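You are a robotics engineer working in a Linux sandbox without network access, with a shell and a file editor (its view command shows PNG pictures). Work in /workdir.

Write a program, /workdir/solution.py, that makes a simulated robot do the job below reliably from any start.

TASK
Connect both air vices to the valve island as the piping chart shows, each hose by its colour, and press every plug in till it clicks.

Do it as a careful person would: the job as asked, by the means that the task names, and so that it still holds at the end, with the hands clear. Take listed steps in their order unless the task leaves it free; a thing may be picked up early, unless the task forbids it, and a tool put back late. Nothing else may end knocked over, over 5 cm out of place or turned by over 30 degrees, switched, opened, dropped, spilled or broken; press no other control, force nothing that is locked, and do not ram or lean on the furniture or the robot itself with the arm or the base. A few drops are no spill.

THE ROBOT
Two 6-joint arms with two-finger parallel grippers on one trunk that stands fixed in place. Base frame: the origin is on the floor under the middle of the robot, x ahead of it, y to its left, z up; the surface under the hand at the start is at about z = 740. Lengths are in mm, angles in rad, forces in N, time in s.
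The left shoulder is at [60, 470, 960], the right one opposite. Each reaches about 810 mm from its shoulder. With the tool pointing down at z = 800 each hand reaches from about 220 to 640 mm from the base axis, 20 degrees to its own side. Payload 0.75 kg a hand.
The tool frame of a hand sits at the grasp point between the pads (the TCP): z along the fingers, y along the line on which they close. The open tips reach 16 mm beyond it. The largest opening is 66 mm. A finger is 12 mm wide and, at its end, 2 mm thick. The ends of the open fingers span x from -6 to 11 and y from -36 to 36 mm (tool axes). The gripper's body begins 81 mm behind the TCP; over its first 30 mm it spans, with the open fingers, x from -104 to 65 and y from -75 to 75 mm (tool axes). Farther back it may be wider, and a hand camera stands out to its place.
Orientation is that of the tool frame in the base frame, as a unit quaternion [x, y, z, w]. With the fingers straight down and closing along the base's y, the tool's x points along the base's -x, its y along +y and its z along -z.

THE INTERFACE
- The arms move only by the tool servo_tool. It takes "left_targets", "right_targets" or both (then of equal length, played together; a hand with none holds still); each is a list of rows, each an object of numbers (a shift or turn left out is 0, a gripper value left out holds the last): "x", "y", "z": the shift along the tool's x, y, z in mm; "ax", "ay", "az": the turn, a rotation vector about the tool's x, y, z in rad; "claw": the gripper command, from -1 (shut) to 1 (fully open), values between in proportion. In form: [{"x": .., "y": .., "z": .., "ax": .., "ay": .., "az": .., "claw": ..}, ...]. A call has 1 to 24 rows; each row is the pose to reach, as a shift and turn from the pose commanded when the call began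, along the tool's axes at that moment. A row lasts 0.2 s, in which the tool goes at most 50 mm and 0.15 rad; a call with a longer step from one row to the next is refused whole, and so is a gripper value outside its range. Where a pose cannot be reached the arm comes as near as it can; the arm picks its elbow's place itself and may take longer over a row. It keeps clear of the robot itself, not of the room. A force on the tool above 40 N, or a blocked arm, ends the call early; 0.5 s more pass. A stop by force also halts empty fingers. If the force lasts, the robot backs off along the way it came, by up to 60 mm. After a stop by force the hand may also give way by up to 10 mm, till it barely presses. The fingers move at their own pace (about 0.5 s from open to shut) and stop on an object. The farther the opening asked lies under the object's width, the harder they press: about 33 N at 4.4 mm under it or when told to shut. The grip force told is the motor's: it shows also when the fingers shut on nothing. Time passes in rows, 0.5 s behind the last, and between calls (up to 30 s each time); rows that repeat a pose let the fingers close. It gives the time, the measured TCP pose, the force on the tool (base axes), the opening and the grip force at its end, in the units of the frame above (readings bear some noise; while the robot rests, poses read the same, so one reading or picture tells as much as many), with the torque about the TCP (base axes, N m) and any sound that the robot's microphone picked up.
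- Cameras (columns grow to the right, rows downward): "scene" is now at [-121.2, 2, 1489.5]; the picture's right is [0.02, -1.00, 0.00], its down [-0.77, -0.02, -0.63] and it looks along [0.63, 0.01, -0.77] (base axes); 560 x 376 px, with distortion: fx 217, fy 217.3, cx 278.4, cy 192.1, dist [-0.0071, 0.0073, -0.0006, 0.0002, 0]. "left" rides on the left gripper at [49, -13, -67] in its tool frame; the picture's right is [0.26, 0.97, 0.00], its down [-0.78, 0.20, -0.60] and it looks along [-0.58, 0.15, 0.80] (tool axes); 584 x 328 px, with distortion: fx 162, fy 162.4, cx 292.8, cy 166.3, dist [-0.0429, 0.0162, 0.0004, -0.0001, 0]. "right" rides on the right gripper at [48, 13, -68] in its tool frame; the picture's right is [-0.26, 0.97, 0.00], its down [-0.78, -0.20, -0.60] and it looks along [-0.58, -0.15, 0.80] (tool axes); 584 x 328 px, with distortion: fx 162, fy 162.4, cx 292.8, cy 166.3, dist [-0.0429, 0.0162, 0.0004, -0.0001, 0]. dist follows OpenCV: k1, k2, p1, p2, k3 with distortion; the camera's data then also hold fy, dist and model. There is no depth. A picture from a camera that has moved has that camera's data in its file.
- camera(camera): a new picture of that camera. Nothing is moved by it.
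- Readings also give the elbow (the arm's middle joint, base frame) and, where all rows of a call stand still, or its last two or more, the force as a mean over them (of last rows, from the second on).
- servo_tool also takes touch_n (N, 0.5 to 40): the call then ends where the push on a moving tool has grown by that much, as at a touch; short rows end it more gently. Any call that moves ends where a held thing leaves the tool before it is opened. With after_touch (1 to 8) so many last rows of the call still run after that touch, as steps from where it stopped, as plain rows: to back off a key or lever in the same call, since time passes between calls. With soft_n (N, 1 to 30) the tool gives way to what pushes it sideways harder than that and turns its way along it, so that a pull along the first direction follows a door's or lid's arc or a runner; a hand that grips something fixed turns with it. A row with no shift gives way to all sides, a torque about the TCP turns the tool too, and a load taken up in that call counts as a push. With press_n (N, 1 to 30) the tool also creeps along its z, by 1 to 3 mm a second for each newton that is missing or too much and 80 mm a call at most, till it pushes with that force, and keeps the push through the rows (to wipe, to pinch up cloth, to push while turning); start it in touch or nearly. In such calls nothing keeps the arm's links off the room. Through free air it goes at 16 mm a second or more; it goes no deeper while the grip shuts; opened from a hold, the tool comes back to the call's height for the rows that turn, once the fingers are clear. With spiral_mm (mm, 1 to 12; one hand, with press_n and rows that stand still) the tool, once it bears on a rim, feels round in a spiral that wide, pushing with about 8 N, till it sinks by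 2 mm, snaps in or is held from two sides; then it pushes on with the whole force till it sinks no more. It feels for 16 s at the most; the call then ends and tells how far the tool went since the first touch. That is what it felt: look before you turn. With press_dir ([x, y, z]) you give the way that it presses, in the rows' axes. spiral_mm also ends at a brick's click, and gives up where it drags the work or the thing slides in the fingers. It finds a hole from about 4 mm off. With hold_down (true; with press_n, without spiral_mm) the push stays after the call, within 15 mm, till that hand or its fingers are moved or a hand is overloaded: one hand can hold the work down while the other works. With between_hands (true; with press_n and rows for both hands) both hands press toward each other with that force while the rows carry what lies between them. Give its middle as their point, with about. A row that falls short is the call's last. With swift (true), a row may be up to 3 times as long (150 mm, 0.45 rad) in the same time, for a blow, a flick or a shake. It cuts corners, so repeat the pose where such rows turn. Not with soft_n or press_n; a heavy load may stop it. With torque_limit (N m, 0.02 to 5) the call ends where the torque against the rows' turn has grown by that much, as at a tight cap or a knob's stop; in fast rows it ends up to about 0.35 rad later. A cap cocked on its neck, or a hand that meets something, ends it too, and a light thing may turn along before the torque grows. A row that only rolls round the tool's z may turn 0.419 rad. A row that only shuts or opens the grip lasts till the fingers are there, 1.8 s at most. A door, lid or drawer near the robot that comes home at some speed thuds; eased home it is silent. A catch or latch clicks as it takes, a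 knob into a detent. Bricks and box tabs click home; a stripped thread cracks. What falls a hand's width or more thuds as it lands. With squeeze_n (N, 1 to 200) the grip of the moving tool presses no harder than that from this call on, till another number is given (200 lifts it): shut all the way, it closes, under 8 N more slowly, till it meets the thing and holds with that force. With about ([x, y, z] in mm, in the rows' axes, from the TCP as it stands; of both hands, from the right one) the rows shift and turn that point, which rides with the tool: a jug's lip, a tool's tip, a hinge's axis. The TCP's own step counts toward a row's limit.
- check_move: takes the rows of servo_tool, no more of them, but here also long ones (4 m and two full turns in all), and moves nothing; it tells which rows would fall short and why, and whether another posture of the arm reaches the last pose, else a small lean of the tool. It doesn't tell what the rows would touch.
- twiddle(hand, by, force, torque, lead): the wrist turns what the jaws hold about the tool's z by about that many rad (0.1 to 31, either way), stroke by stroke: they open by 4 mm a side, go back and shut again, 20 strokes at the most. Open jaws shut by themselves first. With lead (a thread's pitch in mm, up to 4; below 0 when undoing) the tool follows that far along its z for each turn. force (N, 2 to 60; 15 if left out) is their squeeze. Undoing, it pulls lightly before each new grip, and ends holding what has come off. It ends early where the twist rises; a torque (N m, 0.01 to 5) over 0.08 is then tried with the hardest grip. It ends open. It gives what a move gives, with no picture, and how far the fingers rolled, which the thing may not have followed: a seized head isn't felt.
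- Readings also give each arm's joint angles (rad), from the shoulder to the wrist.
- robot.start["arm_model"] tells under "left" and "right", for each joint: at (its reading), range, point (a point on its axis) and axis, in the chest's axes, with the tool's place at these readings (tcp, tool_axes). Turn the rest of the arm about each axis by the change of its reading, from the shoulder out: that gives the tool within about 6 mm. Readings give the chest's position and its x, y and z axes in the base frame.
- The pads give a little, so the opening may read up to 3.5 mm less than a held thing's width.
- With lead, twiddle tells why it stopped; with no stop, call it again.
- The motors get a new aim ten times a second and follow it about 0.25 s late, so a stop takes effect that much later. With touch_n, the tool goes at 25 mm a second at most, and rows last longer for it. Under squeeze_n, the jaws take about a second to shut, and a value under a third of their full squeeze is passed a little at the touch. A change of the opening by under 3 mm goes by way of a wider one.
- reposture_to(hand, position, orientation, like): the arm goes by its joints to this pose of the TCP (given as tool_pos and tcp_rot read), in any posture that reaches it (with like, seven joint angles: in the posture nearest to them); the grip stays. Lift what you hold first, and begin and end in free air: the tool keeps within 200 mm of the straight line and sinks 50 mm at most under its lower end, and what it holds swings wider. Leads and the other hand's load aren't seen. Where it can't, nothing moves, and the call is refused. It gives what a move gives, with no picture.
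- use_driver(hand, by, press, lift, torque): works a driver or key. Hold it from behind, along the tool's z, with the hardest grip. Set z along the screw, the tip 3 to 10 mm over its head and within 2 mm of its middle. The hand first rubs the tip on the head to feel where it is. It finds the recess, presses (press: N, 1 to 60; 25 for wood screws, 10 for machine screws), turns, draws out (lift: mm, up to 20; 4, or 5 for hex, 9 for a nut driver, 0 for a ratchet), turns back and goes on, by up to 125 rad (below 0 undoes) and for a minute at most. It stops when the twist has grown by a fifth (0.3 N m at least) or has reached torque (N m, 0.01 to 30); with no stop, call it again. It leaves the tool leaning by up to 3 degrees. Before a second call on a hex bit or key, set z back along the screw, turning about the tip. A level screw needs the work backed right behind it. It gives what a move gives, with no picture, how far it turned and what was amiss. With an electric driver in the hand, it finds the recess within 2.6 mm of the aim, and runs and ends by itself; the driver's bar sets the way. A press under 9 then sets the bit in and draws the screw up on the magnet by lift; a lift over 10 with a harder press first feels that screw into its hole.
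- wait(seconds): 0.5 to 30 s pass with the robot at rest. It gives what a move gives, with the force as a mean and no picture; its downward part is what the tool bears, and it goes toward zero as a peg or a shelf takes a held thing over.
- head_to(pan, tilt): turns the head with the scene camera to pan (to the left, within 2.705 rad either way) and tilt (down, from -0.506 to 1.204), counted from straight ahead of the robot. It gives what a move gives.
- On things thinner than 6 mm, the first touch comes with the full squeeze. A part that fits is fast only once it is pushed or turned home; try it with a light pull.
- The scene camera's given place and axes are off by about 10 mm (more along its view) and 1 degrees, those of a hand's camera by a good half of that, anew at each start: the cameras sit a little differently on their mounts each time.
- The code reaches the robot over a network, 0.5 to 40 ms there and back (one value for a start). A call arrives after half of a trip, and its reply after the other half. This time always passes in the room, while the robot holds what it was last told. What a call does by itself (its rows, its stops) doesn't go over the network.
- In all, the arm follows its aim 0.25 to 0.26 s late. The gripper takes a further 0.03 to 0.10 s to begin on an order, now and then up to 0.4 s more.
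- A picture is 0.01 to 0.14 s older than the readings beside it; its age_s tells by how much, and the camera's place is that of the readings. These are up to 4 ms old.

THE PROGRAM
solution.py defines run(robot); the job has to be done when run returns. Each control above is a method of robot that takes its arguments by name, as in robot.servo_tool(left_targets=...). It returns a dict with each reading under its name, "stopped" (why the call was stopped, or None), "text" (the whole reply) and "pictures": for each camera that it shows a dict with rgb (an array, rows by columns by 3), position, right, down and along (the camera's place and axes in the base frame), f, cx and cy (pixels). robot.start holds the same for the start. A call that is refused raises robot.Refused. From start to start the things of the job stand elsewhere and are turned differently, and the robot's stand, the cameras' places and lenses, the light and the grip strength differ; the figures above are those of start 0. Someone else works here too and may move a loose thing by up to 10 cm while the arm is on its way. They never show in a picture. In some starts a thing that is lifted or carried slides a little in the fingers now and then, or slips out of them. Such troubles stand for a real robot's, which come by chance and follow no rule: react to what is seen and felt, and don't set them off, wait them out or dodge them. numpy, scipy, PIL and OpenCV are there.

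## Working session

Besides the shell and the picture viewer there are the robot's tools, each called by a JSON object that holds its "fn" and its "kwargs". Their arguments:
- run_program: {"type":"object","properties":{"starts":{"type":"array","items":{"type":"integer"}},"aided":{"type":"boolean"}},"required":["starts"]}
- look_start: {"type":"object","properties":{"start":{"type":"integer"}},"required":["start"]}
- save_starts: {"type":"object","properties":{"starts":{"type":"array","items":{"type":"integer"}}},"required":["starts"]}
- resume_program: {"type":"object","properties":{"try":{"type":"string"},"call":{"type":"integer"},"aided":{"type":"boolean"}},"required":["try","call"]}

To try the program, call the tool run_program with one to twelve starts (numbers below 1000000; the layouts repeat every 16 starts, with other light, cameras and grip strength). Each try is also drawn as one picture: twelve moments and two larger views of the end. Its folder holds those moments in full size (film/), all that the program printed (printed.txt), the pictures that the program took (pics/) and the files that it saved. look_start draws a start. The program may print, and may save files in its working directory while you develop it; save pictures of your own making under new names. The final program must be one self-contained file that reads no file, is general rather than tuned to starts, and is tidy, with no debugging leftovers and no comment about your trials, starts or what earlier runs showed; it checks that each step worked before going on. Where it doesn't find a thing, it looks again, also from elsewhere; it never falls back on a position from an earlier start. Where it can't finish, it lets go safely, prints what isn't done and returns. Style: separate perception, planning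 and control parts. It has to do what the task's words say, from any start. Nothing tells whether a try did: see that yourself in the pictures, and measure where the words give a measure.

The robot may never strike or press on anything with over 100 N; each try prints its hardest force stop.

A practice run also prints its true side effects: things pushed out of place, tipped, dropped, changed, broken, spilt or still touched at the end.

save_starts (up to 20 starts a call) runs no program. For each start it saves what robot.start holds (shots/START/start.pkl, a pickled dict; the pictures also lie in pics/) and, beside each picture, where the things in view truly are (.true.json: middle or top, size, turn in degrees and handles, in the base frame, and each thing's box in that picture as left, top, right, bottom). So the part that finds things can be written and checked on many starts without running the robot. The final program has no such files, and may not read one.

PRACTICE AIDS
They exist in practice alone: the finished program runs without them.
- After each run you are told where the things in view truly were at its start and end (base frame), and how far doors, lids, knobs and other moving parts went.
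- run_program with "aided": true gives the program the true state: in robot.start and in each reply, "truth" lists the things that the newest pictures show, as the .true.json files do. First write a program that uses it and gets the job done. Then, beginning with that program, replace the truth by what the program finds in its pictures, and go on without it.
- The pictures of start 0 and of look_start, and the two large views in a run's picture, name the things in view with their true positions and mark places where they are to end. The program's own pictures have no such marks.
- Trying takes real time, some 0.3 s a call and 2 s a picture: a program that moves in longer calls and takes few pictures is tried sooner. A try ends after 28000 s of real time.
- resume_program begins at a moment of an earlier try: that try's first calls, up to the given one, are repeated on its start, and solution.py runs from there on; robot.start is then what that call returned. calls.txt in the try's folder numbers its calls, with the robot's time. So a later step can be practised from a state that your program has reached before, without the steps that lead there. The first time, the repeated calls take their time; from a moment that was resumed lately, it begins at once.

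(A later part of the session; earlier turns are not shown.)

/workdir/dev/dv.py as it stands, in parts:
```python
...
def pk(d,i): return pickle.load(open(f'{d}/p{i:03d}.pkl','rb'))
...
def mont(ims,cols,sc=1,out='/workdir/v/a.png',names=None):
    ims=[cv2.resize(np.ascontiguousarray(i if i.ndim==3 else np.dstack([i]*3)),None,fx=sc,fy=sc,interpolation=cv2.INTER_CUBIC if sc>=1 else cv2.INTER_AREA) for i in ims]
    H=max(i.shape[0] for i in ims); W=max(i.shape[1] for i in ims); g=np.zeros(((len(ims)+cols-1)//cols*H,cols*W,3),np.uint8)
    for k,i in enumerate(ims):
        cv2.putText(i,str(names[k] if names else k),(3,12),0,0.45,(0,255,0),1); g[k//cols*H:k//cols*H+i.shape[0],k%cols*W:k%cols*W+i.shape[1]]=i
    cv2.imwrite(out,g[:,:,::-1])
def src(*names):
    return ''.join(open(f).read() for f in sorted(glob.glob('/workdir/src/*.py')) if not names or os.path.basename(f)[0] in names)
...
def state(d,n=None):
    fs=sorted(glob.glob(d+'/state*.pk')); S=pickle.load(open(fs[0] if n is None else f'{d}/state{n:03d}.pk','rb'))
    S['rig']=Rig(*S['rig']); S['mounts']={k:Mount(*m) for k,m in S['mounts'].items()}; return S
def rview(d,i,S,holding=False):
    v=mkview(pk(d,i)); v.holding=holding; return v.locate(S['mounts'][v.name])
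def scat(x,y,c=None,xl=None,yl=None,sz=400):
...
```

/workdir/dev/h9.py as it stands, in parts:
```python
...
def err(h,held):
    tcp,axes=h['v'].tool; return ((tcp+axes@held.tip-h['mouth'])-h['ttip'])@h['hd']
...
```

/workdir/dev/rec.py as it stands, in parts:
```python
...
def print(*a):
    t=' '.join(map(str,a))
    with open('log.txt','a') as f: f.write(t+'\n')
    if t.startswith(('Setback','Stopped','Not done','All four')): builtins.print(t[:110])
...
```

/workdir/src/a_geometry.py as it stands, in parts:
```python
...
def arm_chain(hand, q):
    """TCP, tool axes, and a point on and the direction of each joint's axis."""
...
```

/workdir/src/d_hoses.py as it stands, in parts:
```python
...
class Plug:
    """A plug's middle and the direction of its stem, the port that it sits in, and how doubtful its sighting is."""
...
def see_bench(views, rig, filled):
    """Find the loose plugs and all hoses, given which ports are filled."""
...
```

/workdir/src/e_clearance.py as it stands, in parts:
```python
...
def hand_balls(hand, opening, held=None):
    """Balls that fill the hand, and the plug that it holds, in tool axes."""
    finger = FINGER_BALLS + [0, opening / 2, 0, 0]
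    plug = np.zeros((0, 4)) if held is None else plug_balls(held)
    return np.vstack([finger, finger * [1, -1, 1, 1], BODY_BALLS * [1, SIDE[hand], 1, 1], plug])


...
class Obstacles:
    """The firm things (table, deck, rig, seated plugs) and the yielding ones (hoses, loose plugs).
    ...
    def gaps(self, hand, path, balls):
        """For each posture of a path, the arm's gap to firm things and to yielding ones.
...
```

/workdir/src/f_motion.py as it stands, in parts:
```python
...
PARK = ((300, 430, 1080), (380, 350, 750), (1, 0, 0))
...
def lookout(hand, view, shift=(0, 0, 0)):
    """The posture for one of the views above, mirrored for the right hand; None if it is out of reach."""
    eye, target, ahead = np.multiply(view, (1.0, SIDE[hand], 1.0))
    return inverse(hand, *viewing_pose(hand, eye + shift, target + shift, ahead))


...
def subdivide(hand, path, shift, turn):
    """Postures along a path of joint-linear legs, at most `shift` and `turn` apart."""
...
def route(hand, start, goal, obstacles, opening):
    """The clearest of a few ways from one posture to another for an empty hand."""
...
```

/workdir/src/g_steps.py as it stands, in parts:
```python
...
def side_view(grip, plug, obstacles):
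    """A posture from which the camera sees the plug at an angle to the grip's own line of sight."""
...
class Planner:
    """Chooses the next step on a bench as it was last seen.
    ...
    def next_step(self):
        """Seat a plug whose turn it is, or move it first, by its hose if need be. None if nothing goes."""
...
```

```bash
cd /workdir && tail -22 runs/019_start45/log.txt | cut -c1-330; echo; grep -n -B8 -A8 "call 147" runs/019_start44/log.txt | cut -c1-330
```

```text
[574 p172 t966] pressed tip-mouth(fwd,left,up) [  0.41   0.01 -11.25] tilt 2 w 17.1 F [5.7, -2.3, 17.2] click True 
A blue plug has clicked into CLAMP 1.
[600 p181 t997] look views 9 seated [0.87, 0.88, 0.75, 0.89, 0.83, 0.92, 0.88] b0.69 CLAMP 1 [410 -57 757]46 | b0.70 CLAMP 2 A2 | y0.63 B1 OPEN 1 | y0.66 B2 OPEN 2
[600 p181 t997] step blue [410. -57. 757.] -> A1 left lean 25 side [-0.75 -0.14  0.65] w 34.0 reach 11.0 heading -10 cost 2.5
    call 602 servo_tool ['stopped in row 24 (left hand): the force on the tool passed its limit at 40 N (the readings are from after the stop); the commanded pose is now the measured one']
Setback: the left arm was stopped: stopped in row 24 (left hand): the force on the tool passed its limit at 40 N (the readings are from after the stop); the commanded pose is now the measured one.
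[655 p198 t1077] look views 17 seated [0.92, 0.84, 0.86, 0.92, 0.81, 0.95, 0.94] b0.65 CLAMP 1 [399 -77 753]56 | b0.79 A2 CLAMP 2 | y0.61 OPEN 1 B1 | y0.76 B2 OPEN 2
[655 p198 t1077] step blue [399. -77. 753.] -> A1 right lean 35 side [-0.69 -0.13  0.71] w 34.0 reach 10.8 heading 20 cost 5.4
[657 p199 t1094] aim [398.77 -77.41 753.49] tilt 56 ax [-0.44 -0.7  -0.56] true[395. -74. 754.] tilt 57 match 0.83 rev 0.66
[660 p200 t1099] aim [398.6  -77.21 753.81] tilt 55 ax [-0.45 -0.69 -0.57] true[395. -74. 754.] tilt 57 match 0.77 rev 0.61
[663 p200 t1106] down err(tool) [ 0.81  0.44 -0.88] dz 0.6 reach 11.0 lean 35 w 33.8
[664 p200 t1108] shut held [ 2.78 -0.    7.33] lean 35.2 y 0.00 w 14.9
[669 p201 t1118] hold held [4.14 0.   7.47] lean 35.2 y 0.00 world [515.28  82.93 852.41] tilt 0 true[509.  89. 852.] tilt 2 match 0.79 w 14.9
[671 p202 t1120] hold held [4.26 0.   7.33] lean 35.2 y 0.00 world [516.33  83.36 841.56] tilt 0 true[510.  89. 841.] tilt 2 match 0.81 w 14.9
[671 p202 t1120] mouth shift [ 0.26 -0.31  0.04] at [516.47  82.29 801.04]
[677 p202 t1133] over tip-mouth(fwd,left,up) [-0.71  0.54  7.84] tilt 0 w 14.9
[678 p202 t1147] felt tip-mouth(fwd,left,up) [ 2.79  0.24 -9.27] tilt 2 w 14.9 F [-3.9, -5.9, 0.9] click False the right tool went since the first touch: [1.7, 0.7, -6.5] stopped in row 4 (right hand): it sank and bears again, or is held from two
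    call 680 servo_tool ['heard: snap']
[680 p202 t1149] pressed tip-mouth(fwd,left,up) [  2.63   0.2  -10.98] tilt 2 w 14.9 F [5.2, 10.1, 15.9] click True 
A blue plug has clicked into A1.
[706 p211 t1182] look views 9 seated [0.89, 0.89, 0.88, 0.89, 0.89, 0.87, 0.92, 0.88] b0.49 A1 CLAMP 1 | b0.70 CLAMP 2 A2 | y0.64 B1 OPEN 1 | y0.67 B2 OPEN 2
All four hoses are connected.

17-[126 p46 t200] step yellow [406.  11. 757.] -> B1 left lean 35 side [-0.45 -0.46  0.76] w 34.0 reach 11.0 heading 20 cost 2.3
18-[128 p47 t215] aim [405.91  11.61 756.86] tilt 50 ax [-0.45 -0.62 -0.64] true[406.  15. 757.] tilt 49 match 0.88 rev 0.66
19-[132 p48 t221] aim [406.87  11.78 756.49] tilt 49 ax [-0.43 -0.62 -0.66] true[406.  15. 757.] tilt 49 match 0.89 rev 0.75
20-[137 p48 t232] down err(tool) [0.45 1.54 0.44] dz -0.6 reach 11.0 lean 35 w 34.0
21-[138 p48 t234] shut held [ 4.94 -0.    7.64] lean 34.8 y -0.00 w 14.8
22-[143 p49 t244] hold held [3.7  0.   7.47] lean 34.8 y -0.00 world [511.53  29.59 858.19] tilt 1 true[511.  35. 858.] tilt 2 match 0.79 w 14.8
23-[145 p50 t246] hold held [ 3.39 -0.    8.03] lean 34.8 y -0.00 world [511.24  31.03 837.16] tilt 0 true[510.  36. 837.] tilt 1 match 0.79 w 14.8
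24-[145 p50 t246] mouth shift [-0.36  0.53  0.06] at [510.69  31.04 801.06]
25:    call 147 servo_tool ['stopped in row 3 (left hand): the force on the tool passed its limit at 40 N (the readings are from after the stop); the commanded pose is now the measured one']
26-Setback: the left arm was stopped: stopped in row 3 (left hand): the force on the tool passed its limit at 40 N (the readings are from after the stop); the commanded pose is now the measured one.
27-[200 p67 t312] look views 17 seated [0.93] b0.72 [ 231 -164  748]90 [263 261 748]90 | b0.72 [ 375 -167  748]90 [335 257 748]90 | y0.74 OPEN 1 [409   6 757]51 | y0.73 [324 173 748]90 [ 370 -250  748]90
28-[200 p67 t312] step yellow [409.   6. 757.] -> B1 right lean 35 side [-0.47 -0.43  0.77] w 34.0 reach 11.0 heading 0 cost 3.2
29-[202 p68 t335] aim [409.14   6.36 756.86] tilt 50 ax [-0.48 -0.6  -0.64] true[409.  10. 757.] tilt 49 match 0.85 rev 0.69
30-[206 p69 t341] aim [409.05   5.89 757.73] tilt 51 ax [-0.48 -0.61 -0.63] true[409.  10. 757.] tilt 49 match 0.86 rev 0.70
31-[213 p69 t356] down err(tool) [-0.66 -0.21  0.14] dz -0.1 reach 11.0 lean 35 w 34.0
32-[214 p69 t357] shut held [4.77 0.   8.74] lean 35.1 y 0.00 w 14.8
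33-[219 p70 t367] hold held [ 4.68 -0.    9.23] lean 35.1 y 0.00 world [511.07  30.11 851.02] tilt 0 true[509.  36. 851.] tilt 1 match 0.80 w 14.8
```

```bash
cd /workdir && ls runs/019_start45 | grep -v '^p[0-9]' | head -40; ls runs/019_start45/film; sed -n 598,612p runs/019_start45/calls.txt | cut -c1-260; cat runs/019_start45/printed.txt | tail -20 | cut -c1-400
```

```text
calls.txt
film
film.png
log.txt
pics
printed.txt
solution.py
state034.pk
state047.pk
state060.pk
state073.pk
state086.pk
state105.pk
state118.pk
state137.pk
state150.pk
state169.pk
state182.pk
state199.pk
state212.pk
00_0s.png
01_52s.png
02_88s.png
03_162s.png
04_243s.png
05_381s.png
06_494s.png
07_667s.png
08_797s.png
09_964s.png
10_1038s.png
11_1182s.png
598 994.3 s servo_tool
599 994.3 s camera
600 996.8 s servo_tool
601 1007.8 s servo_tool
602 1013.5 s servo_tool
603 1014.4 s servo_tool
604 1015.5 s servo_tool
605 1016.5 s servo_tool
606 1021.9 s servo_tool
607 1027.3 s servo_tool
608 1028.6 s servo_tool
609 1029.5 s servo_tool
610 1030.3 s reposture_to
611 1031.4 s servo_tool
612 1032.4 s servo_tool
Setback: the right arm was stopped: stopped in row 1 (right hand): the held thing left the tool; the commanded
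Setback: the plug does not lie as it was seen.
Setback: the left arm was stopped: stopped in row 2 (left hand): the held thing left the tool; the commanded p
Setback: the left arm was stopped: stopped in row 24 (left hand): the force on the tool passed its limit at 40
All four hoses are connected.
```

```bash
cd /workdir && cat > /tmp/a.py <<'E'
exec(open('/workdir/dev/dv.py').read())
d='/workdir/runs/019_start45'
for i in (173,181,182,190,198,203,211):
    p=pk(d,i); print(i,p['cam'],p['call'],[(t['name'][:6],t['centre'],t['tilt']) for t in p['truth'] if 'plug' in t['name'] and t['centre'][1]>150])
mont([pk(d,i)['rgb'] for i in (173,177,182,186,203,207)],2,1.4)
E
python3 /tmp/a.py
```

```text
173 scene 582 [('yellow', [510.0, 295.0, 835.0], 1), ('blue h', [510.0, 215.0, 835.0], 1)]
181 right 599 [('yellow', [510.0, 295.0, 835.0], 1), ('blue h', [510.0, 215.0, 835.0], 1)]
182 scene 619 [('yellow', [509.0, 294.0, 839.0], 2), ('blue h', [510.0, 215.0, 835.0], 0)]
190 right 636 [('yellow', [509.0, 294.0, 839.0], 2), ('blue h', [510.0, 215.0, 835.0], 0)]
198 right 654 [('yellow', [509.0, 294.0, 839.0], 2), ('blue h', [510.0, 215.0, 835.0], 0)]
203 scene 688 [('yellow', [510.0, 294.0, 839.0], 3), ('blue h', [510.0, 215.0, 835.0], 1)]
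211 right 705 [('yellow', [510.0, 294.0, 839.0], 3), ('blue h', [510.0, 215.0, 835.0], 1)]
```

View /workdir/v/a.png

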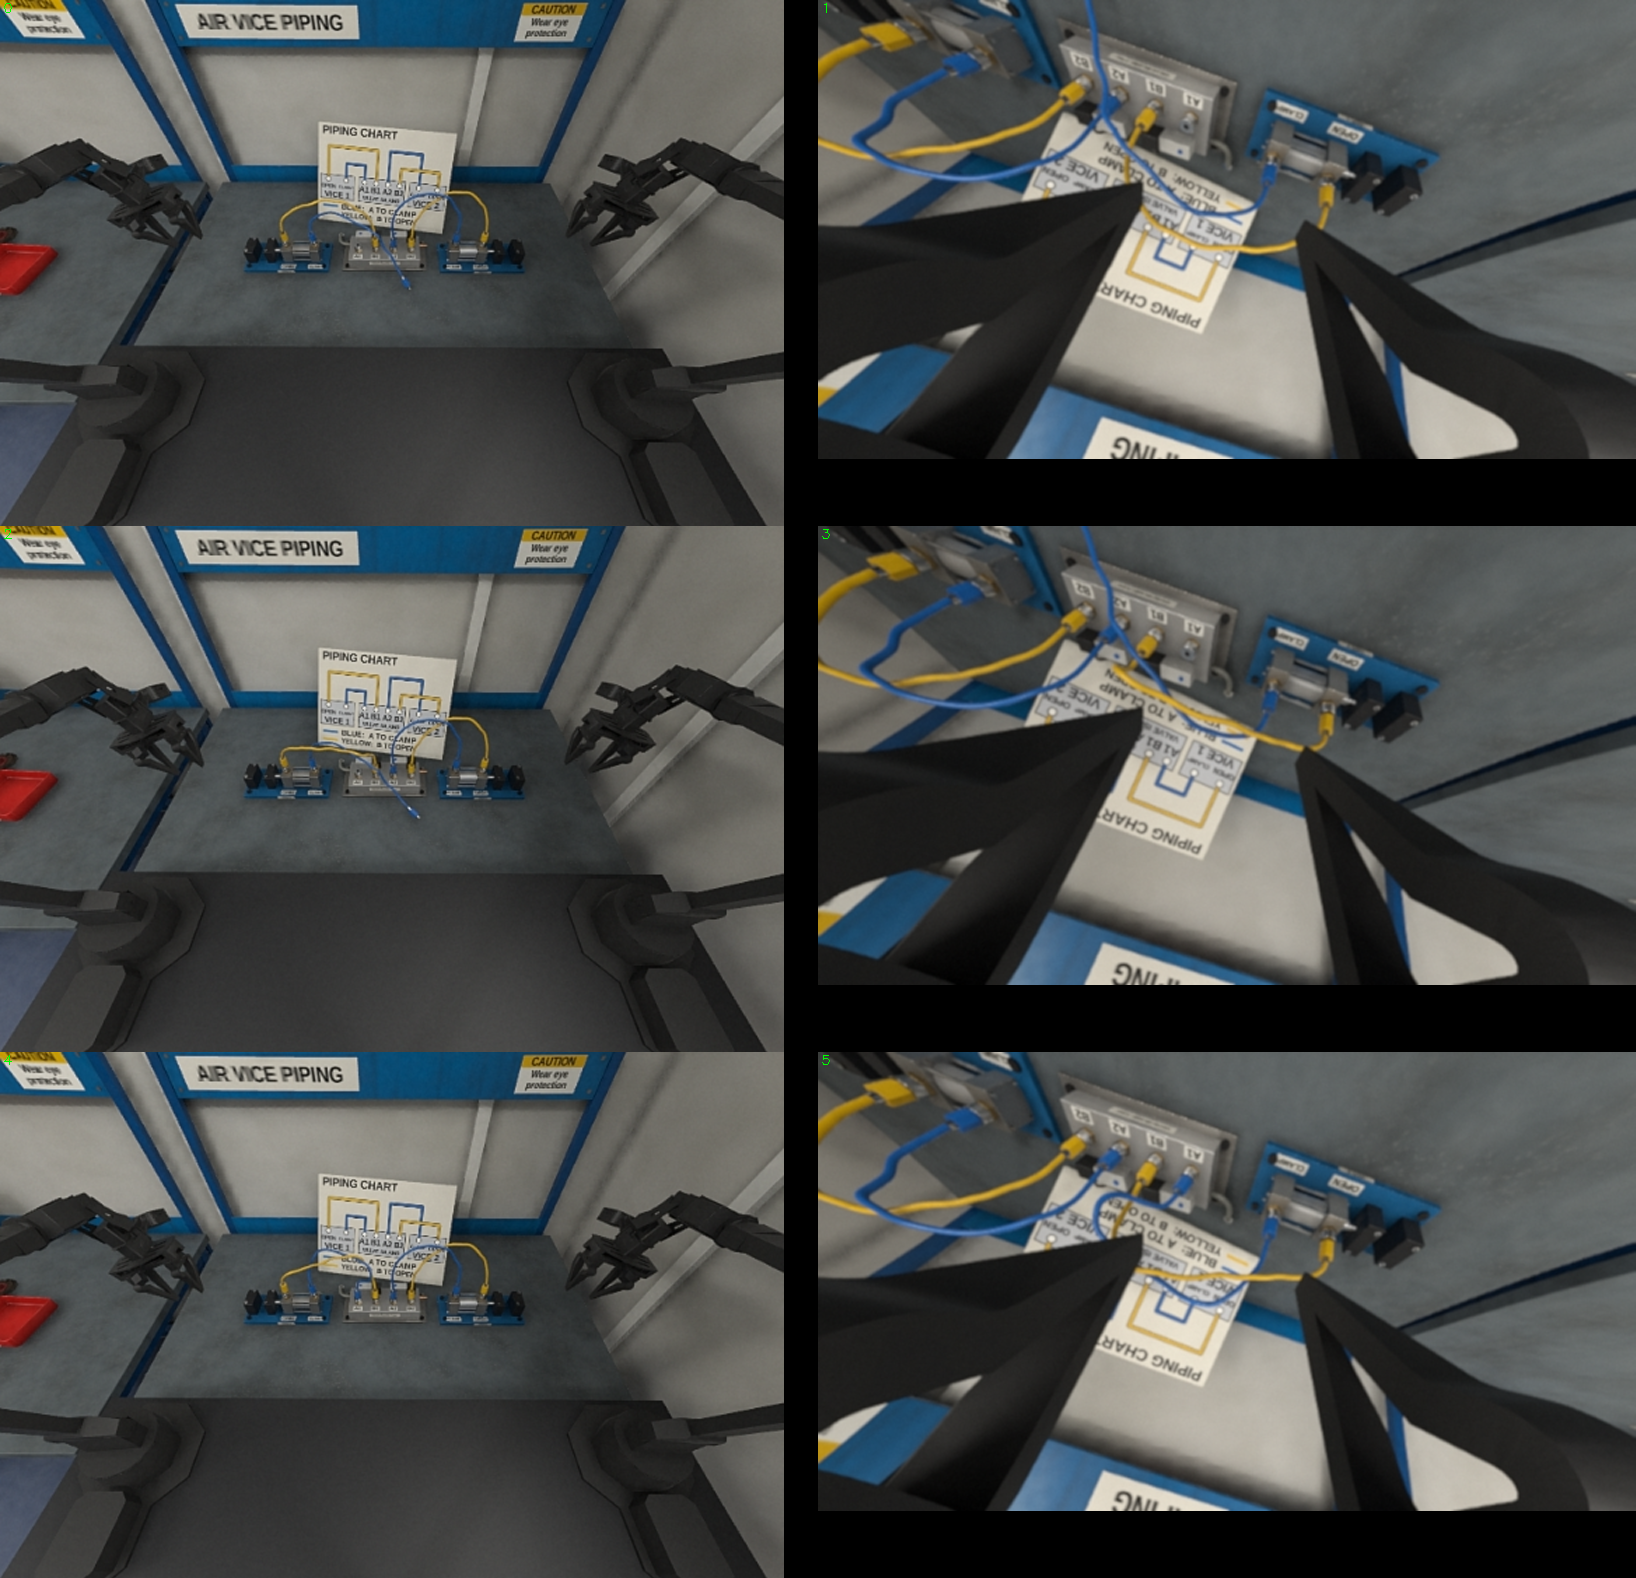

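```bash
cd /workdir && cat dev/x7.py; cat dev/x4.py; cat dev/r1.py
```

```text
exec(open('/workdir/dev/dv.py').read()); exec(src('a','b','c','d','e','f','g'))
d='/workdir/runs/017_start4'; n=118
S=state(d,n); vs=[rview(d,j,S) for j in range(n-S['nv'],n)]; b=see_bench(vs,S['rig'],S['filled']); s=Planner(b,[]).next_step()
h=s.grip.hand; O=Obstacles(b); q0=lookout(h,PARK); g=side_view(s.grip,s.plug,O); r=route(h,q0,g,O,66); off=S['mounts'][h].offsets
print(q0,r)
st=[q0-off]+subdivide(h,[q-off for q in [q0]+r],40,0.13); P=[forward(h,q) for q in st]
print([(round(norm(a[0]-b[0])),round(norm(rotvec(a[1].T@b[1])),3)) for a,b in zip(P,P[1:])])
exec(open('/workdir/dev/dv.py').read()); exec(src('a','b','c','d','e','f','g'))
d='/workdir/runs/013_start2'
for n in (34,47,63,76,92,105,118):
    t0=time.time(); S=state(d,n); vs=[rview(d,j,S) for j in range(n-9,n)]; b=see_bench(vs,S['rig'],S['filled']); t1=time.time()
    P=Planner(b,[]); print(n,b.is_clear(),[shows_plug(vs,b.rig,p) for p in PORTS])
    for h in b.hoses:
        print('   ',h.plugs[0].colour,round(h.fit,2),[(p.port or (p.middle.round(),p.axis,P.turn(h,p,o))) for p,o in (h.plugs,h.plugs[::-1])])
    s=P.next_step(); print('  =>',s and (s.plug.middle.round(),s.port or s.place.middle.round(),round(s.cost,1),s.grip.hand,s.grip.on_hose,s.grip.tcp.round(),s.grip.side),round(t1-t0,1),round(time.time()-t1,1))

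def run(robot):
    robot=Rec(robot); job=Job(robot)
    S=pickle.load(open('/workdir/runs/014_start0/state105.pk','rb'))
    job.head=Mount(*S['mounts']['scene'])
    for h,a in job.arms.items(): a.calibrate(Mount(*S['mounts'][h]))
    rig=Rig(*S['rig']); job.bench=Bench(rig,[],[])
    a=job.arms['right']; a.jump(lookout('right',PARK)); a.opening=30
    held=held_plug('yellow',rad(35),9); mouth=rig.ports['B1']; hd=rad(15)
    def P(h,b=0): return a.posture_for(*port_pose(held,mouth,hd,h,b))
    def tz(tag):
        a.view(); print(tag,[t['centre'] for t in robot.truth if 'plug' in t['name'] and abs(t['centre'][1]-86)<5], robot.last['right_ft_force'],a.width,a.pose[0],a.clicked)
    a.follow([P(150,130),P(HOVER,90)])
    tcp,axes=port_pose(held,mouth,hd,-9)
    a.settle(a.posture_for(tcp-22*axes[:,2],axes),axes[:,2],1.0); tz('before')
    a.advance(a.posture_for(tcp,axes)); a.set_opening(0); tz('shut')
    a.clicked=False
    a.press_down((8,14,18,22,26),11); tz('pressed')
    a.relax(); tz('relaxed')
    a.clicked=False
    for f in (-8,-14,-20,-26):
        a.press_down((f,),11); tz(f'pull{f}'); a.relax()
    a.press_down((8,14,18,22,26),11); tz('pressed')
```

```bash
cd /workdir && cat > dev/x11.py <<'E'
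exec(open('/workdir/dev/dv.py').read()); exec(src('a','b','c','d','e','f','g'))
d='/workdir/runs/019_start45'; n=182
S=state(d,n); vs=[rview(d,j,S) for j in range(n-S['nv'],n)]; b=see_bench(vs,S['rig'],S['filled']); s=Planner(b,[]).next_step()
h=s.grip.hand; O=Obstacles(b); q0=lookout(h,PARK); g=side_view(s.grip,s.plug,O); r=route(h,q0,g,O,66); off=S['mounts'][h].offsets
print(h,s.port,len(r))
st=subdivide(h,[q0]+r,40,0.13)
F,Y=O.gaps(h,st,hand_balls(h,66))
for k,(q,f,y) in enumerate(zip(st,F,Y)):
    tcp,ax,j,_=arm_chain(h,q); print(k,tcp.round(),'z',ax[:,2],'wrist',j[3].round(),'elbow',j[2].round(),round(f),round(y))
for hh in b.hoses: print(hh.plugs[0].colour,[p.port for p in hh.plugs],hh.course[::5].round().tolist())
E
python3 dev/x11.py
```

```text
left A1 2
0 [ 335.  417. 1029.] z [ 0.03 -0.37 -0.93] wrist [ 330.  491. 1214.] elbow [  35.  468. 1265.] 208 237
1 [ 320.  417. 1043.] z [ 0.03 -0.37 -0.93] wrist [ 314.  491. 1229.] elbow [  17.  466. 1263.] 223 255
2 [ 322.  423. 1034.] z [ 0.01 -0.31 -0.95] wrist [ 320.  486. 1224.] elbow [  23.  468. 1264.] 220 252
3 [ 325.  428. 1026.] z [-0.   -0.26 -0.97] wrist [ 325.  479. 1219.] elbow [  29.  469. 1264.] 214 250
4 [ 328.  434. 1017.] z [-0.01 -0.2  -0.98] wrist [ 330.  473. 1213.] elbow [  35.  470. 1265.] 207 249
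5 [ 331.  439. 1010.] z [-0.02 -0.14 -0.99] wrist [ 335.  467. 1208.] elbow [  41.  470. 1265.] 201 248
6 [ 335.  445. 1003.] z [-0.03 -0.08 -1.  ] wrist [ 340.  460. 1202.] elbow [  47.  470. 1266.] 195 247
7 [339. 450. 997.] z [-0.03 -0.01 -1.  ] wrist [ 344.  453. 1197.] elbow [  53.  470. 1266.] 190 236
8 [343. 455. 992.] z [-0.02  0.05 -1.  ] wrist [ 348.  445. 1191.] elbow [  59.  470. 1266.] 185 225
9 [348. 459. 987.] z [-0.02  0.11 -0.99] wrist [ 352.  438. 1186.] elbow [  65.  469. 1266.] 182 214
10 [354. 463. 983.] z [-0.01  0.16 -0.99] wrist [ 355.  430. 1180.] elbow [  71.  469. 1266.] 178 204
11 [360. 467. 979.] z [ 0.01  0.22 -0.98] wrist [ 359.  423. 1174.] elbow [  76.  467. 1265.] 176 193
12 [366. 470. 976.] z [ 0.02  0.28 -0.96] wrist [ 361.  415. 1168.] elbow [  82.  466. 1265.] 175 184
13 [373. 472. 973.] z [ 0.05  0.33 -0.94] wrist [ 364.  406. 1162.] elbow [  88.  464. 1265.] 174 175
14 [380. 473. 971.] z [ 0.07  0.37 -0.92] wrist [ 366.  398. 1156.] elbow [  94.  462. 1264.] 174 166
15 [388. 474. 969.] z [ 0.1   0.42 -0.9 ] wrist [ 368.  390. 1149.] elbow [  99.  460. 1263.] 165 158
16 [396. 473. 968.] z [ 0.13  0.46 -0.88] wrist [ 369.  382. 1143.] elbow [ 105.  457. 1262.] 157 152
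17 [404. 472. 967.] z [ 0.17  0.5  -0.85] wrist [ 371.  373. 1137.] elbow [ 110.  454. 1261.] 149 146
18 [413. 470. 966.] z [ 0.21  0.53 -0.82] wrist [ 371.  364. 1130.] elbow [ 115.  451. 1260.] 143 141
19 [422. 466. 965.] z [ 0.25  0.55 -0.79] wrist [ 372.  356. 1124.] elbow [ 120.  448. 1259.] 134 137
20 [431. 462. 965.] z [ 0.29  0.57 -0.76] wrist [ 372.  347. 1117.] elbow [ 125.  444. 1258.] 127 134
21 [439. 456. 964.] z [ 0.34  0.59 -0.73] wrist [ 372.  339. 1111.] elbow [ 130.  441. 1256.] 120 132
22 [448. 449. 964.] z [ 0.39  0.6  -0.7 ] wrist [ 371.  330. 1104.] elbow [ 134.  436. 1255.] 115 131
23 [457. 442. 964.] z [ 0.43  0.6  -0.67] wrist [ 370.  321. 1097.] elbow [ 139.  432. 1253.] 110 127
24 [465. 432. 963.] z [ 0.48  0.6  -0.64] wrist [ 369.  313. 1091.] elbow [ 143.  428. 1251.] 106 114
25 [473. 422. 963.] z [ 0.53  0.59 -0.61] wrist [ 367.  304. 1084.] elbow [ 147.  423. 1249.] 100 101
26 [480. 411. 962.] z [ 0.58  0.58 -0.58] wrist [ 365.  295. 1077.] elbow [ 151.  418. 1248.] 94 89
27 [487. 398. 961.] z [ 0.62  0.56 -0.55] wrist [ 362.  287. 1070.] elbow [ 154.  413. 1245.] 88 78
28 [493. 385. 960.] z [ 0.67  0.53 -0.52] wrist [ 360.  279. 1063.] elbow [ 157.  408. 1243.] 84 65
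29 [499. 371. 958.] z [ 0.71  0.5  -0.49] wrist [ 356.  270. 1056.] elbow [ 160.  402. 1241.] 81 51
30 [503. 355. 956.] z [ 0.75  0.47 -0.47] wrist [ 353.  262. 1049.] elbow [ 163.  397. 1238.] 78 38
31 [507. 339. 954.] z [ 0.79  0.42 -0.44] wrist [ 349.  254. 1042.] elbow [ 166.  391. 1236.] 74 27
32 [510. 322. 951.] z [ 0.82  0.38 -0.42] wrist [ 345.  246. 1035.] elbow [ 168.  385. 1233.] 67 16
33 [511. 305. 948.] z [ 0.85  0.33 -0.4 ] wrist [ 341.  239. 1028.] elbow [ 170.  379. 1231.] 62 5
34 [512. 286. 944.] z [ 0.88  0.28 -0.38] wrist [ 336.  231. 1021.] elbow [ 172.  373. 1228.] 61 -5
35 [511. 268. 940.] z [ 0.9   0.22 -0.37] wrist [ 331.  224. 1014.] elbow [ 173.  367. 1225.] 57 10
36 [509. 249. 935.] z [ 0.92  0.16 -0.36] wrist [ 326.  217. 1006.] elbow [ 175.  361. 1222.] 46 19
37 [506. 230. 929.] z [ 0.93  0.1  -0.35] wrist [320. 210. 999.] elbow [ 175.  354. 1219.] 37 4
38 [502. 211. 923.] z [ 0.94  0.04 -0.34] wrist [314. 203. 992.] elbow [ 176.  348. 1215.] 34 4
39 [496. 192. 917.] z [ 0.94 -0.02 -0.34] wrist [308. 197. 985.] elbow [ 176.  342. 1212.] 40 -1
40 [489. 173. 910.] z [ 0.94 -0.09 -0.34] wrist [302. 190. 977.] elbow [ 177.  335. 1209.] 52 11
41 [480. 154. 902.] z [ 0.93 -0.15 -0.34] wrist [295. 184. 970.] elbow [ 176.  329. 1205.] 65 4
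42 [471. 136. 894.] z [ 0.91 -0.21 -0.34] wrist [288. 179. 963.] elbow [ 176.  322. 1201.] 75 11
43 [460. 119. 886.] z [ 0.9  -0.27 -0.35] wrist [281. 173. 956.] elbow [ 175.  316. 1198.] 66 14
44 [448. 102. 876.] z [ 0.87 -0.33 -0.36] wrist [274. 168. 948.] elbow [ 174.  309. 1194.] 60 21
45 [434.  86. 867.] z [ 0.84 -0.39 -0.37] wrist [266. 163. 941.] elbow [ 172.  303. 1190.] 59 30
46 [420.  71. 857.] z [ 0.81 -0.44 -0.39] wrist [258. 159. 934.] elbow [ 171.  296. 1186.] 62 40
47 [405.  57. 846.] z [ 0.77 -0.49 -0.4 ] wrist [250. 155. 927.] elbow [ 169.  290. 1182.] 59 48
48 [389.  44. 835.] z [ 0.73 -0.54 -0.42] wrist [242. 151. 920.] elbow [ 167.  283. 1178.] 50 58
49 [372.  32. 824.] z [ 0.69 -0.58 -0.44] wrist [234. 147. 912.] elbow [ 164.  277. 1173.] 42 71
50 [354.  22. 813.] z [ 0.64 -0.61 -0.46] wrist [226. 144. 905.] elbow [ 161.  271. 1169.] 33 81
51 [335.  13. 801.] z [ 0.59 -0.64 -0.49] wrist [217. 141. 898.] elbow [ 158.  265. 1165.] 24 88
52 [317.   5. 789.] z [ 0.54 -0.67 -0.51] wrist [209. 139. 891.] elbow [ 155.  259. 1160.] 16 96
blue ['CLAMP 1', None] [[518.0, 210.0, 860.0], [519.0, 192.0, 905.0], [514.0, 148.0, 927.0], [501.0, 102.0, 920.0], [489.0, 57.0, 901.0], [475.0, 18.0, 874.0], [460.0, -4.0, 832.0], [438.0, -29.0, 796.0]]
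blue ['CLAMP 2', 'A2'] [[512.0, -201.0, 860.0], [514.0, -199.0, 910.0], [512.0, -174.0, 953.0], [508.0, -139.0, 985.0], [511.0, -91.0, 984.0], [515.0, -48.0, 960.0], [516.0, -24.0, 919.0], [516.0, -18.0, 870.0]]
yellow ['B1', 'OPEN 1'] [[518.0, 30.0, 836.0], [522.0, 39.0, 884.0], [523.0, 68.0, 924.0], [526.0, 109.0, 952.0], [521.0, 158.0, 961.0], [522.0, 206.0, 948.0], [519.0, 251.0, 927.0], [518.0, 281.0, 889.0]]
yellow ['B2', 'OPEN 2'] [[514.0, -74.0, 838.0], [518.0, -79.0, 888.0], [514.0, -99.0, 933.0], [516.0, -134.0, 968.0], [518.0, -178.0, 985.0], [528.0, -223.0, 972.0], [525.0, -258.0, 936.0], [514.0, -276.0, 892.0]]
```

```bash
cd /workdir && cat > dev/cache.py <<'E'
# caches the bench and the chosen step of each saved state
exec(open('/workdir/dev/dv.py').read()); exec(src('a','b','c','d','e','f','g'))
os.makedirs('/tmp/cache',exist_ok=True)
for d in sum((sorted(glob.glob('/workdir/runs/'+g)) for g in sys.argv[1:]),[]):
    for f in sorted(glob.glob(d+'/state*.pk')):
        n=int(f[-6:-3]); o=f'/tmp/cache/{d.split("/")[-1]}_{n:03d}.pk'
        if os.path.exists(o): continue
        S=state(d,n)
        if len(S['filled'])==8: continue
        vs=[rview(d,j,S) for j in range(n-S['nv'],n)]; b=see_bench(vs,S['rig'],S['filled']); s=Planner(b,[]).next_step()
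        pickle.dump((b,s),open(o,'wb'))
E
OMP_NUM_THREADS=1 nohup python3 dev/cache.py '019_*' '018_*' '017_*' > /tmp/cache.log 2>&1 &
cd /workdir; OMP_NUM_THREADS=1 python3 dev/hset.py '019_*' '018_*' '017_*' && OMP_NUM_THREADS=1 python3 dev/h9.py 1
```

```text
588
469 tlean pct [-49.51  -4.87  -0.91  -0.08   0.2    2.01  18.66] side [-1.96 -0.76 -0.2   0.02  0.31  1.01  2.46]
err mean [ 0.09 -0.33 -0.09] sd [1.35 0.65 0.57] pct [[-2.8  -1.45  0.    1.89  3.35]
 [-1.7  -1.18 -0.29  0.48  0.86]
 [-1.2  -0.77 -0.09  0.61  1.12]]
019_start32 38 1 right 15.0 -4 0 [ 3.66 -0.84  0.55]
019_start32 39 1 right 15.0 -4 0 [ 3.39 -0.24  0.04]
019_start32 40 2 right 15.2 5 3 [-5.12 -1.49 -0.75]
019_start32 41 2 right 15.2 5 3 [-5.09 -1.36 -1.17]
019_start32 147 1 left 15.0 3 0 [-3.59  0.26 -1.66]
019_start33 37 0 left 16.6 -3 2 [ 2.28 -1.29 -0.56]
019_start34 75 0 left 16.9 -4 0 [3.03 0.22 0.23]
019_start38 116 1 right 16.9 12 3 [-8.75 -0.93 -1.01]
019_start38 117 1 right 16.9 12 1 [-8.98  0.24 -1.34]
019_start38 118 2 right 16.9 11 1 [-8.39  0.51 -1.37]
019_start38 119 2 right 16.9 11 3 [-8.27 -1.41 -0.69]
019_start38 139 0 right 14.8 21 3 [-16.84  -0.71  -5.63]
019_start38 140 0 right 14.8 20 5 [-17.01  -2.12  -5.67]
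019_start38 141 1 right 14.8 19 0 [-17.09   0.44  -4.9 ]
019_start38 142 1 right 14.8 19 1 [-17.19  -0.25  -5.35]
019_start38 143 2 right 14.8 19 3 [-16.22  -1.48  -4.48]
019_start38 144 2 right 14.8 20 3 [-16.54  -1.82  -5.11]
019_start40 50 0 left 14.9 -3 1 [ 2.87 -1.5  -0.71]
019_start40 63 0 left 17.0 0 0 [ 3.09 -1.29 -0.17]
019_start40 115 0 left 17.0 0 -1 [ 3.26 -0.09 -0.43]
019_start41 49 0 left 15.0 -7 2 [ 5.11 -1.12 -0.2 ]
019_start41 50 0 left 14.9 -7 2 [ 5.88 -1.6  -0.14]
019_start42 49 0 left 16.5 -2 0 [ 2.6  -0.37 -0.22]
019_start42 101 0 right 15.2 -4 1 [ 3.49  0.27 -0.21]
019_start42 102 0 right 15.2 -4 0 [3.59 0.72 0.06]
019_start43 36 0 right 16.6 -5 -1 [ 3.34 -0.68 -0.57]
019_start43 37 0 right 16.6 -5 1 [ 3.79 -1.67 -1.04]
019_start43 38 1 right 14.8 -16 0 [11.07 -1.44 -0.7 ]
019_start43 39 1 right 14.8 -16 -3 [10.5   0.44 -1.46]
019_start43 40 2 right 14.8 -22 -2 [15.94 -0.89 -1.97]
019_start43 41 2 right 14.8 -22 -1 [16.41 -0.49 -1.37]
019_start43 87 0 right 16.9 10 1 [-5.92 -2.2  -2.92]
019_start43 88 0 right 16.9 10 -2 [-6.26 -0.81 -3.63]
019_start43 89 1 right 16.9 13 1 [-8.25 -2.43 -3.85]
019_start43 90 1 right 16.9 12 1 [-8.4  -2.58 -3.5 ]
019_start43 91 2 right 16.0 26 0 [-14.38  -1.53  -6.96]
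019_start43 92 2 right 16.0 26 0 [-14.58  -1.68  -7.52]
019_start43 138 0 left 14.9 -6 2 [ 6.89 -1.69  3.79]
019_start43 139 0 left 14.9 -7 2 [ 7.36 -1.03  2.8 ]
019_start43 140 1 left 14.8 -5 -1 [3.87 0.07 1.97]
019_start43 141 1 left 14.8 -4 0 [ 3.6  -0.08  2.11]
019_start43 142 2 left 14.8 -5 0 [3.71 0.05 2.25]
019_start43 143 2 left 14.8 -5 0 [ 4.78 -0.15  2.06]
019_start43 189 0 right 15.1 -1 0 [ 1.78 -2.34 -1.05]
019_start44 71 0 right 14.8 0 0 [-2.89 -1.04  0.02]
019_start44 175 0 right 16.6 -4 0 [ 2.6  -1.47 -1.01]
019_start44 176 0 right 16.6 -4 0 [ 4.   -1.37 -1.05]
019_start45 36 0 right 16.9 -5 1 [ 2.59 -0.87  0.41]
019_start45 37 0 right 16.9 -5 -1 [2.74 0.66 0.47]
018_start21 37 0 right 17.0 0 1 [-3.49 -0.31  1.33]
018_start24 114 0 left 17.2 -2 0 [ 3.89 -0.79 -0.32]
018_start24 115 0 left 17.2 -2 0 [ 3.71 -1.2  -0.11]
018_start29 36 0 right 17.1 0 0 [-2.75 -0.37  1.19]
018_start29 37 0 right 17.1 0 0 [-3.62  0.24  1.04]
018_start29 115 0 left 17.1 -1 -1 [ 3.61 -0.04 -0.35]
018_start30 101 0 right 14.7 -5 3 [ 1.86 -1.16  0.41]
018_start30 102 0 right 14.7 -6 0 [2.18 0.9  0.92]
018_start30 115 0 right 15.0 -6 0 [1.77 0.09 0.95]
017_start1 139 0 left 14.8 5 -2 [-1.09  0.67 -0.89]
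017_start1 140 0 left 14.8 5 -2 [-1.72  0.02 -0.38]
017_start10 62 0 left 14.7 -4 -3 [ 3.51  0.23 -0.45]
017_start10 63 0 left 14.7 -5 -2 [ 4.43  0.11 -0.18]
017_start10 114 0 right 16.8 -4 0 [ 3.78 -0.37 -0.19]
017_start10 115 0 right 16.8 -4 0 [ 3.26 -0.02  0.07]
017_start13 133 0 left 14.9 -57 1 [ 40.69  -0.18 -10.68]
017_start13 134 0 left 14.9 -57 0 [ 38.35   0.29 -11.15]
017_start13 135 1 left 14.9 -55 0 [ 38.62  -0.28 -11.01]
017_start13 136 1 left 14.9 -55 -3 [ 37.41   1.66 -10.26]
017_start13 137 2 left 14.9 -53 -2 [36.36  1.53 -8.92]
017_start13 138 2 left 14.9 -53 0 [33.77  0.12 -9.81]
017_start13 158 0 left 17.0 -7 0 [6.37 0.09 0.39]
017_start13 159 0 left 17.0 -6 0 [ 5.99 -0.41 -0.35]
017_start13 160 1 left 17.0 -10 -2 [ 7.64  1.06 -0.2 ]
017_start13 161 1 left 17.0 -9 0 [8.98 0.06 0.31]
017_start13 162 2 left 17.0 -20 0 [14.4   0.08 -0.22]
017_start13 163 2 left 17.0 -20 0 [15.48 -0.19  0.08]
017_start13 183 0 left 17.0 -6 -1 [ 5.37  0.16 -0.16]
017_start13 184 0 left 17.0 -6 1 [ 4.77 -0.82 -0.36]
017_start14 36 0 left 17.1 -5 0 [ 0.53 -0.81  0.86]
017_start14 37 0 left 17.1 -6 0 [ 0.55 -0.41  0.1 ]
017_start14 49 0 left 15.0 -4 1 [ 0.2  -1.06  0.02]
017_start14 50 0 left 14.7 -4 1 [ 1.08 -0.35  0.04]
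017_start14 116 1 right 15.0 7 2 [-4.82 -0.14 -0.81]
017_start14 117 1 right 15.0 7 2 [-4.15 -0.38  0.19]
017_start14 118 2 right 14.7 8 2 [-5.48  0.2  -0.64]
017_start14 119 2 right 14.7 8 2 [-4.25 -0.28 -0.36]
017_start15 62 0 right 17.2 0 0 [-2.87 -0.35  1.12]
017_start15 75 0 left 15.3 -49 0 [29.29 -0.56 -9.16]
017_start15 76 0 left 15.3 -48 2 [27.62 -1.28 -8.82]
017_start15 77 1 left 14.9 -53 0 [ 30.74  -0.22 -10.35]
017_start15 78 1 left 14.9 -53 0 [ 31.23  -0.86 -10.32]
017_start15 79 2 left 14.9 -50 0 [29.94 -0.5  -8.49]
017_start15 80 2 left 14.9 -50 0 [27.13 -0.57 -8.78]
017_start15 109 0 left 14.9 -9 0 [ 5.57 -0.9   0.43]
017_start15 110 0 left 14.9 -9 0 [ 6.13 -0.66  0.04]
017_start15 122 0 left 17.2 0 0 [ 3.46 -0.91 -0.51]
017_start15 123 0 left 17.2 0 -1 [ 3.94  0.26 -0.56]
017_start15 154 0 left 16.8 1 2 [ 1.91 -2.02 -0.52]
017_start4 36 0 left 16.5 -6 1 [ 1.78 -0.42 -0.6 ]
017_start4 37 0 left 16.5 -6 1 [ 3.16 -0.18 -0.08]
017_start4 107 0 left 17.0 -1 0 [ 2.65 -0.54  0.1 ]
017_start5 36 0 right 17.2 0 0 [-3.15 -0.14  1.01]
017_start5 52 1 right 15.0 3 0 [-3.7   0.58 -0.66]
017_start5 54 2 right 15.0 3 0 [-2.99 -0.02 -0.25]
017_start5 88 0 left 17.2 0 0 [ 3.09  0.07 -0.74]
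017_start5 100 0 left 15.0 0 -1 [ 2.77  0.15 -0.75]
017_start5 101 0 left 15.0 -1 0 [ 3.79 -0.91 -0.66]
017_start7 49 0 right 17.3 -13 0 [ 4.31 -0.18  0.94]
017_start7 50 0 right 17.3 -13 0 [3.53 0.01 1.22]
017_start8 38 1 left 15.1 5 0 [-3.43 -0.24 -0.91]
017_start8 39 1 left 15.1 5 0 [-3.35 -0.08 -1.31]
017_start8 40 2 left 15.1 8 2 [-4.63 -1.26 -1.06]
017_start8 41 2 left 15.1 8 2 [-4.35 -1.43 -1.83]
017_start8 63 1 right 17.9 -36 0 [13.63 -1.52 -4.6 ]
017_start8 64 1 right 17.9 -36 0 [14.23 -1.05 -5.1 ]
017_start8 210 1 right 15.1 18 1 [-6.85 -0.11 -2.97]
017_start8 211 1 right 15.1 18 1 [-7.18 -0.28 -2.42]
017_start8 212 2 right 15.1 27 0 [-13.87   0.69  -3.77]
017_start8 213 2 right 15.1 27 2 [-14.03  -1.24  -3.43]
```

```bash
cd /workdir && OMP_NUM_THREADS=1 python3 dev/hset.py '019_*' '018_*' '017_*' '014_*' && cat > dev/t1.py <<'E'
# true tip error at the start of each spiral against its outcome
exec(open('/workdir/dev/h9.py').read().split("if __name__")[0])
import re
def nums(s): return np.array([float(x) for x in re.findall(r'-?\d+\.?\d*(?:e-?\d+)?',s)])
by={(h['run'],h['i']):h for h in H}; R=[]
for run in sorted({h['run'] for h in H}):
    L=open(f'/workdir/runs/{run}/log.txt').read().split('\n')
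    for k,l in enumerate(L):
        if '] over' in l:
            i=int(re.search(r' p(\d+) ',l).group(1)); t0=int(re.search(r' t(\d+)\]',l).group(1)); ov=nums(re.search(r'up\) \[(.*?)\]',l).group(1))
            f=next((x for x in L[k+1:k+4] if '] felt' in x),None); h=by.get((run,i))
            if f is None or h is None: continue
            t1=int(re.search(r' t(\d+)\]',f).group(1)); fe=nums(re.search(r'up\) \[(.*?)\]',f).group(1)); m=re.search(r'touch: \[(.*?)\]',f); went=nums(m.group(1)) if m else np.zeros(3)
            nxt=[x for x in L[k+1:k+9]]; ok=False
            for x in nxt:
                if '] hold' in x or 'Setback' in x: break
                if 'clicked into' in x: ok=True
            e=err(h,Plug('',h['old'],h['ax0']))
            R.append(dict(run=run,i=i,true=ov-e,ov=ov,e=e,dt=t1-t0,fe=fe,went=went,ok=ok,tl=h['tlean'],tr=h['tr'],why=f.split('hand): ')[-1][:40],w=h['v'].opening,q=h['v'].q,hand=h['v'].name))
pickle.dump(R,open('/tmp/tries.pk','wb'))
T=np.array([r['true'] for r in R]); ok=np.array([r['ok'] for r in R]); dt=np.array([r['dt'] for r in R]); tr=np.array([r['tr'] for r in R])
print(len(R),[(t,(tr==t).sum(),ok[tr==t].mean().round(2)) for t in range(3)])
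mont([scat(T[:,0],T[:,1],~ok,(-9,9),(-4,4),600),scat(T[ok,0],T[ok,1],dt[ok],(-9,9),(-4,4),600),scat(T[:,0],dt,~ok,(-9,9),None,600)],3)
import collections; print(collections.Counter((r['why'],r['ok']) for r in R))
E
OMP_NUM_THREADS=1 python3 dev/t1.py
```

```text
654
260 [(0, np.int64(230), np.float64(0.93)), (1, np.int64(17), np.float64(0.18)), (2, np.int64(13), np.float64(0.0))]
Counter({('it sank and bears again, or is held from', True): 213, ('it sank and bears again, or is held from', False): 27, ('[456 p128 t854] felt tip-mouth(fwd,left,', True): 1, ('[457 p134 t797] felt tip-mouth(fwd,left,', False): 1, ('[482 p138 t869] felt tip-mouth(fwd,left,', False): 1, ('[435 p115 t774] felt tip-mouth(fwd,left,', False): 1, ('[449 p117 t813] felt tip-mouth(fwd,left,', False): 1, ('[461 p119 t848] felt tip-mouth(fwd,left,', False): 1, ('[539 p140 t991] felt tip-mouth(fwd,left,', False): 1, ('[271 p80 t502] felt tip-mouth(fwd,left,u', False): 1, ('[150 p50 t260] felt tip-mouth(fwd,left,u', False): 1, ('[175 p54 t331] felt tip-mouth(fwd,left,u', False): 1, ('[800 p213 t1530] felt tip-mouth(fwd,left', False): 1, ('the force on the tool passed its limit a', True): 1, ('[102 p37 t179] felt tip-mouth(fwd,left,u', False): 1, ('[116 p39 t217] felt tip-mouth(fwd,left,u', False): 1, ('[411 p115 t745] felt tip-mouth(fwd,left,', False): 1, ('[425 p117 t783] felt tip-mouth(fwd,left,', False): 1, ('[520 p140 t948] felt tip-mouth(fwd,left,', False): 1, ('[529 p142 t975] felt tip-mouth(fwd,left,', False): 1, ('[251 p75 t479] felt tip-mouth(fwd,left,u', True): 1, ('[226 p71 t396] felt tip-mouth(fwd,left,u', False): 1})
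```

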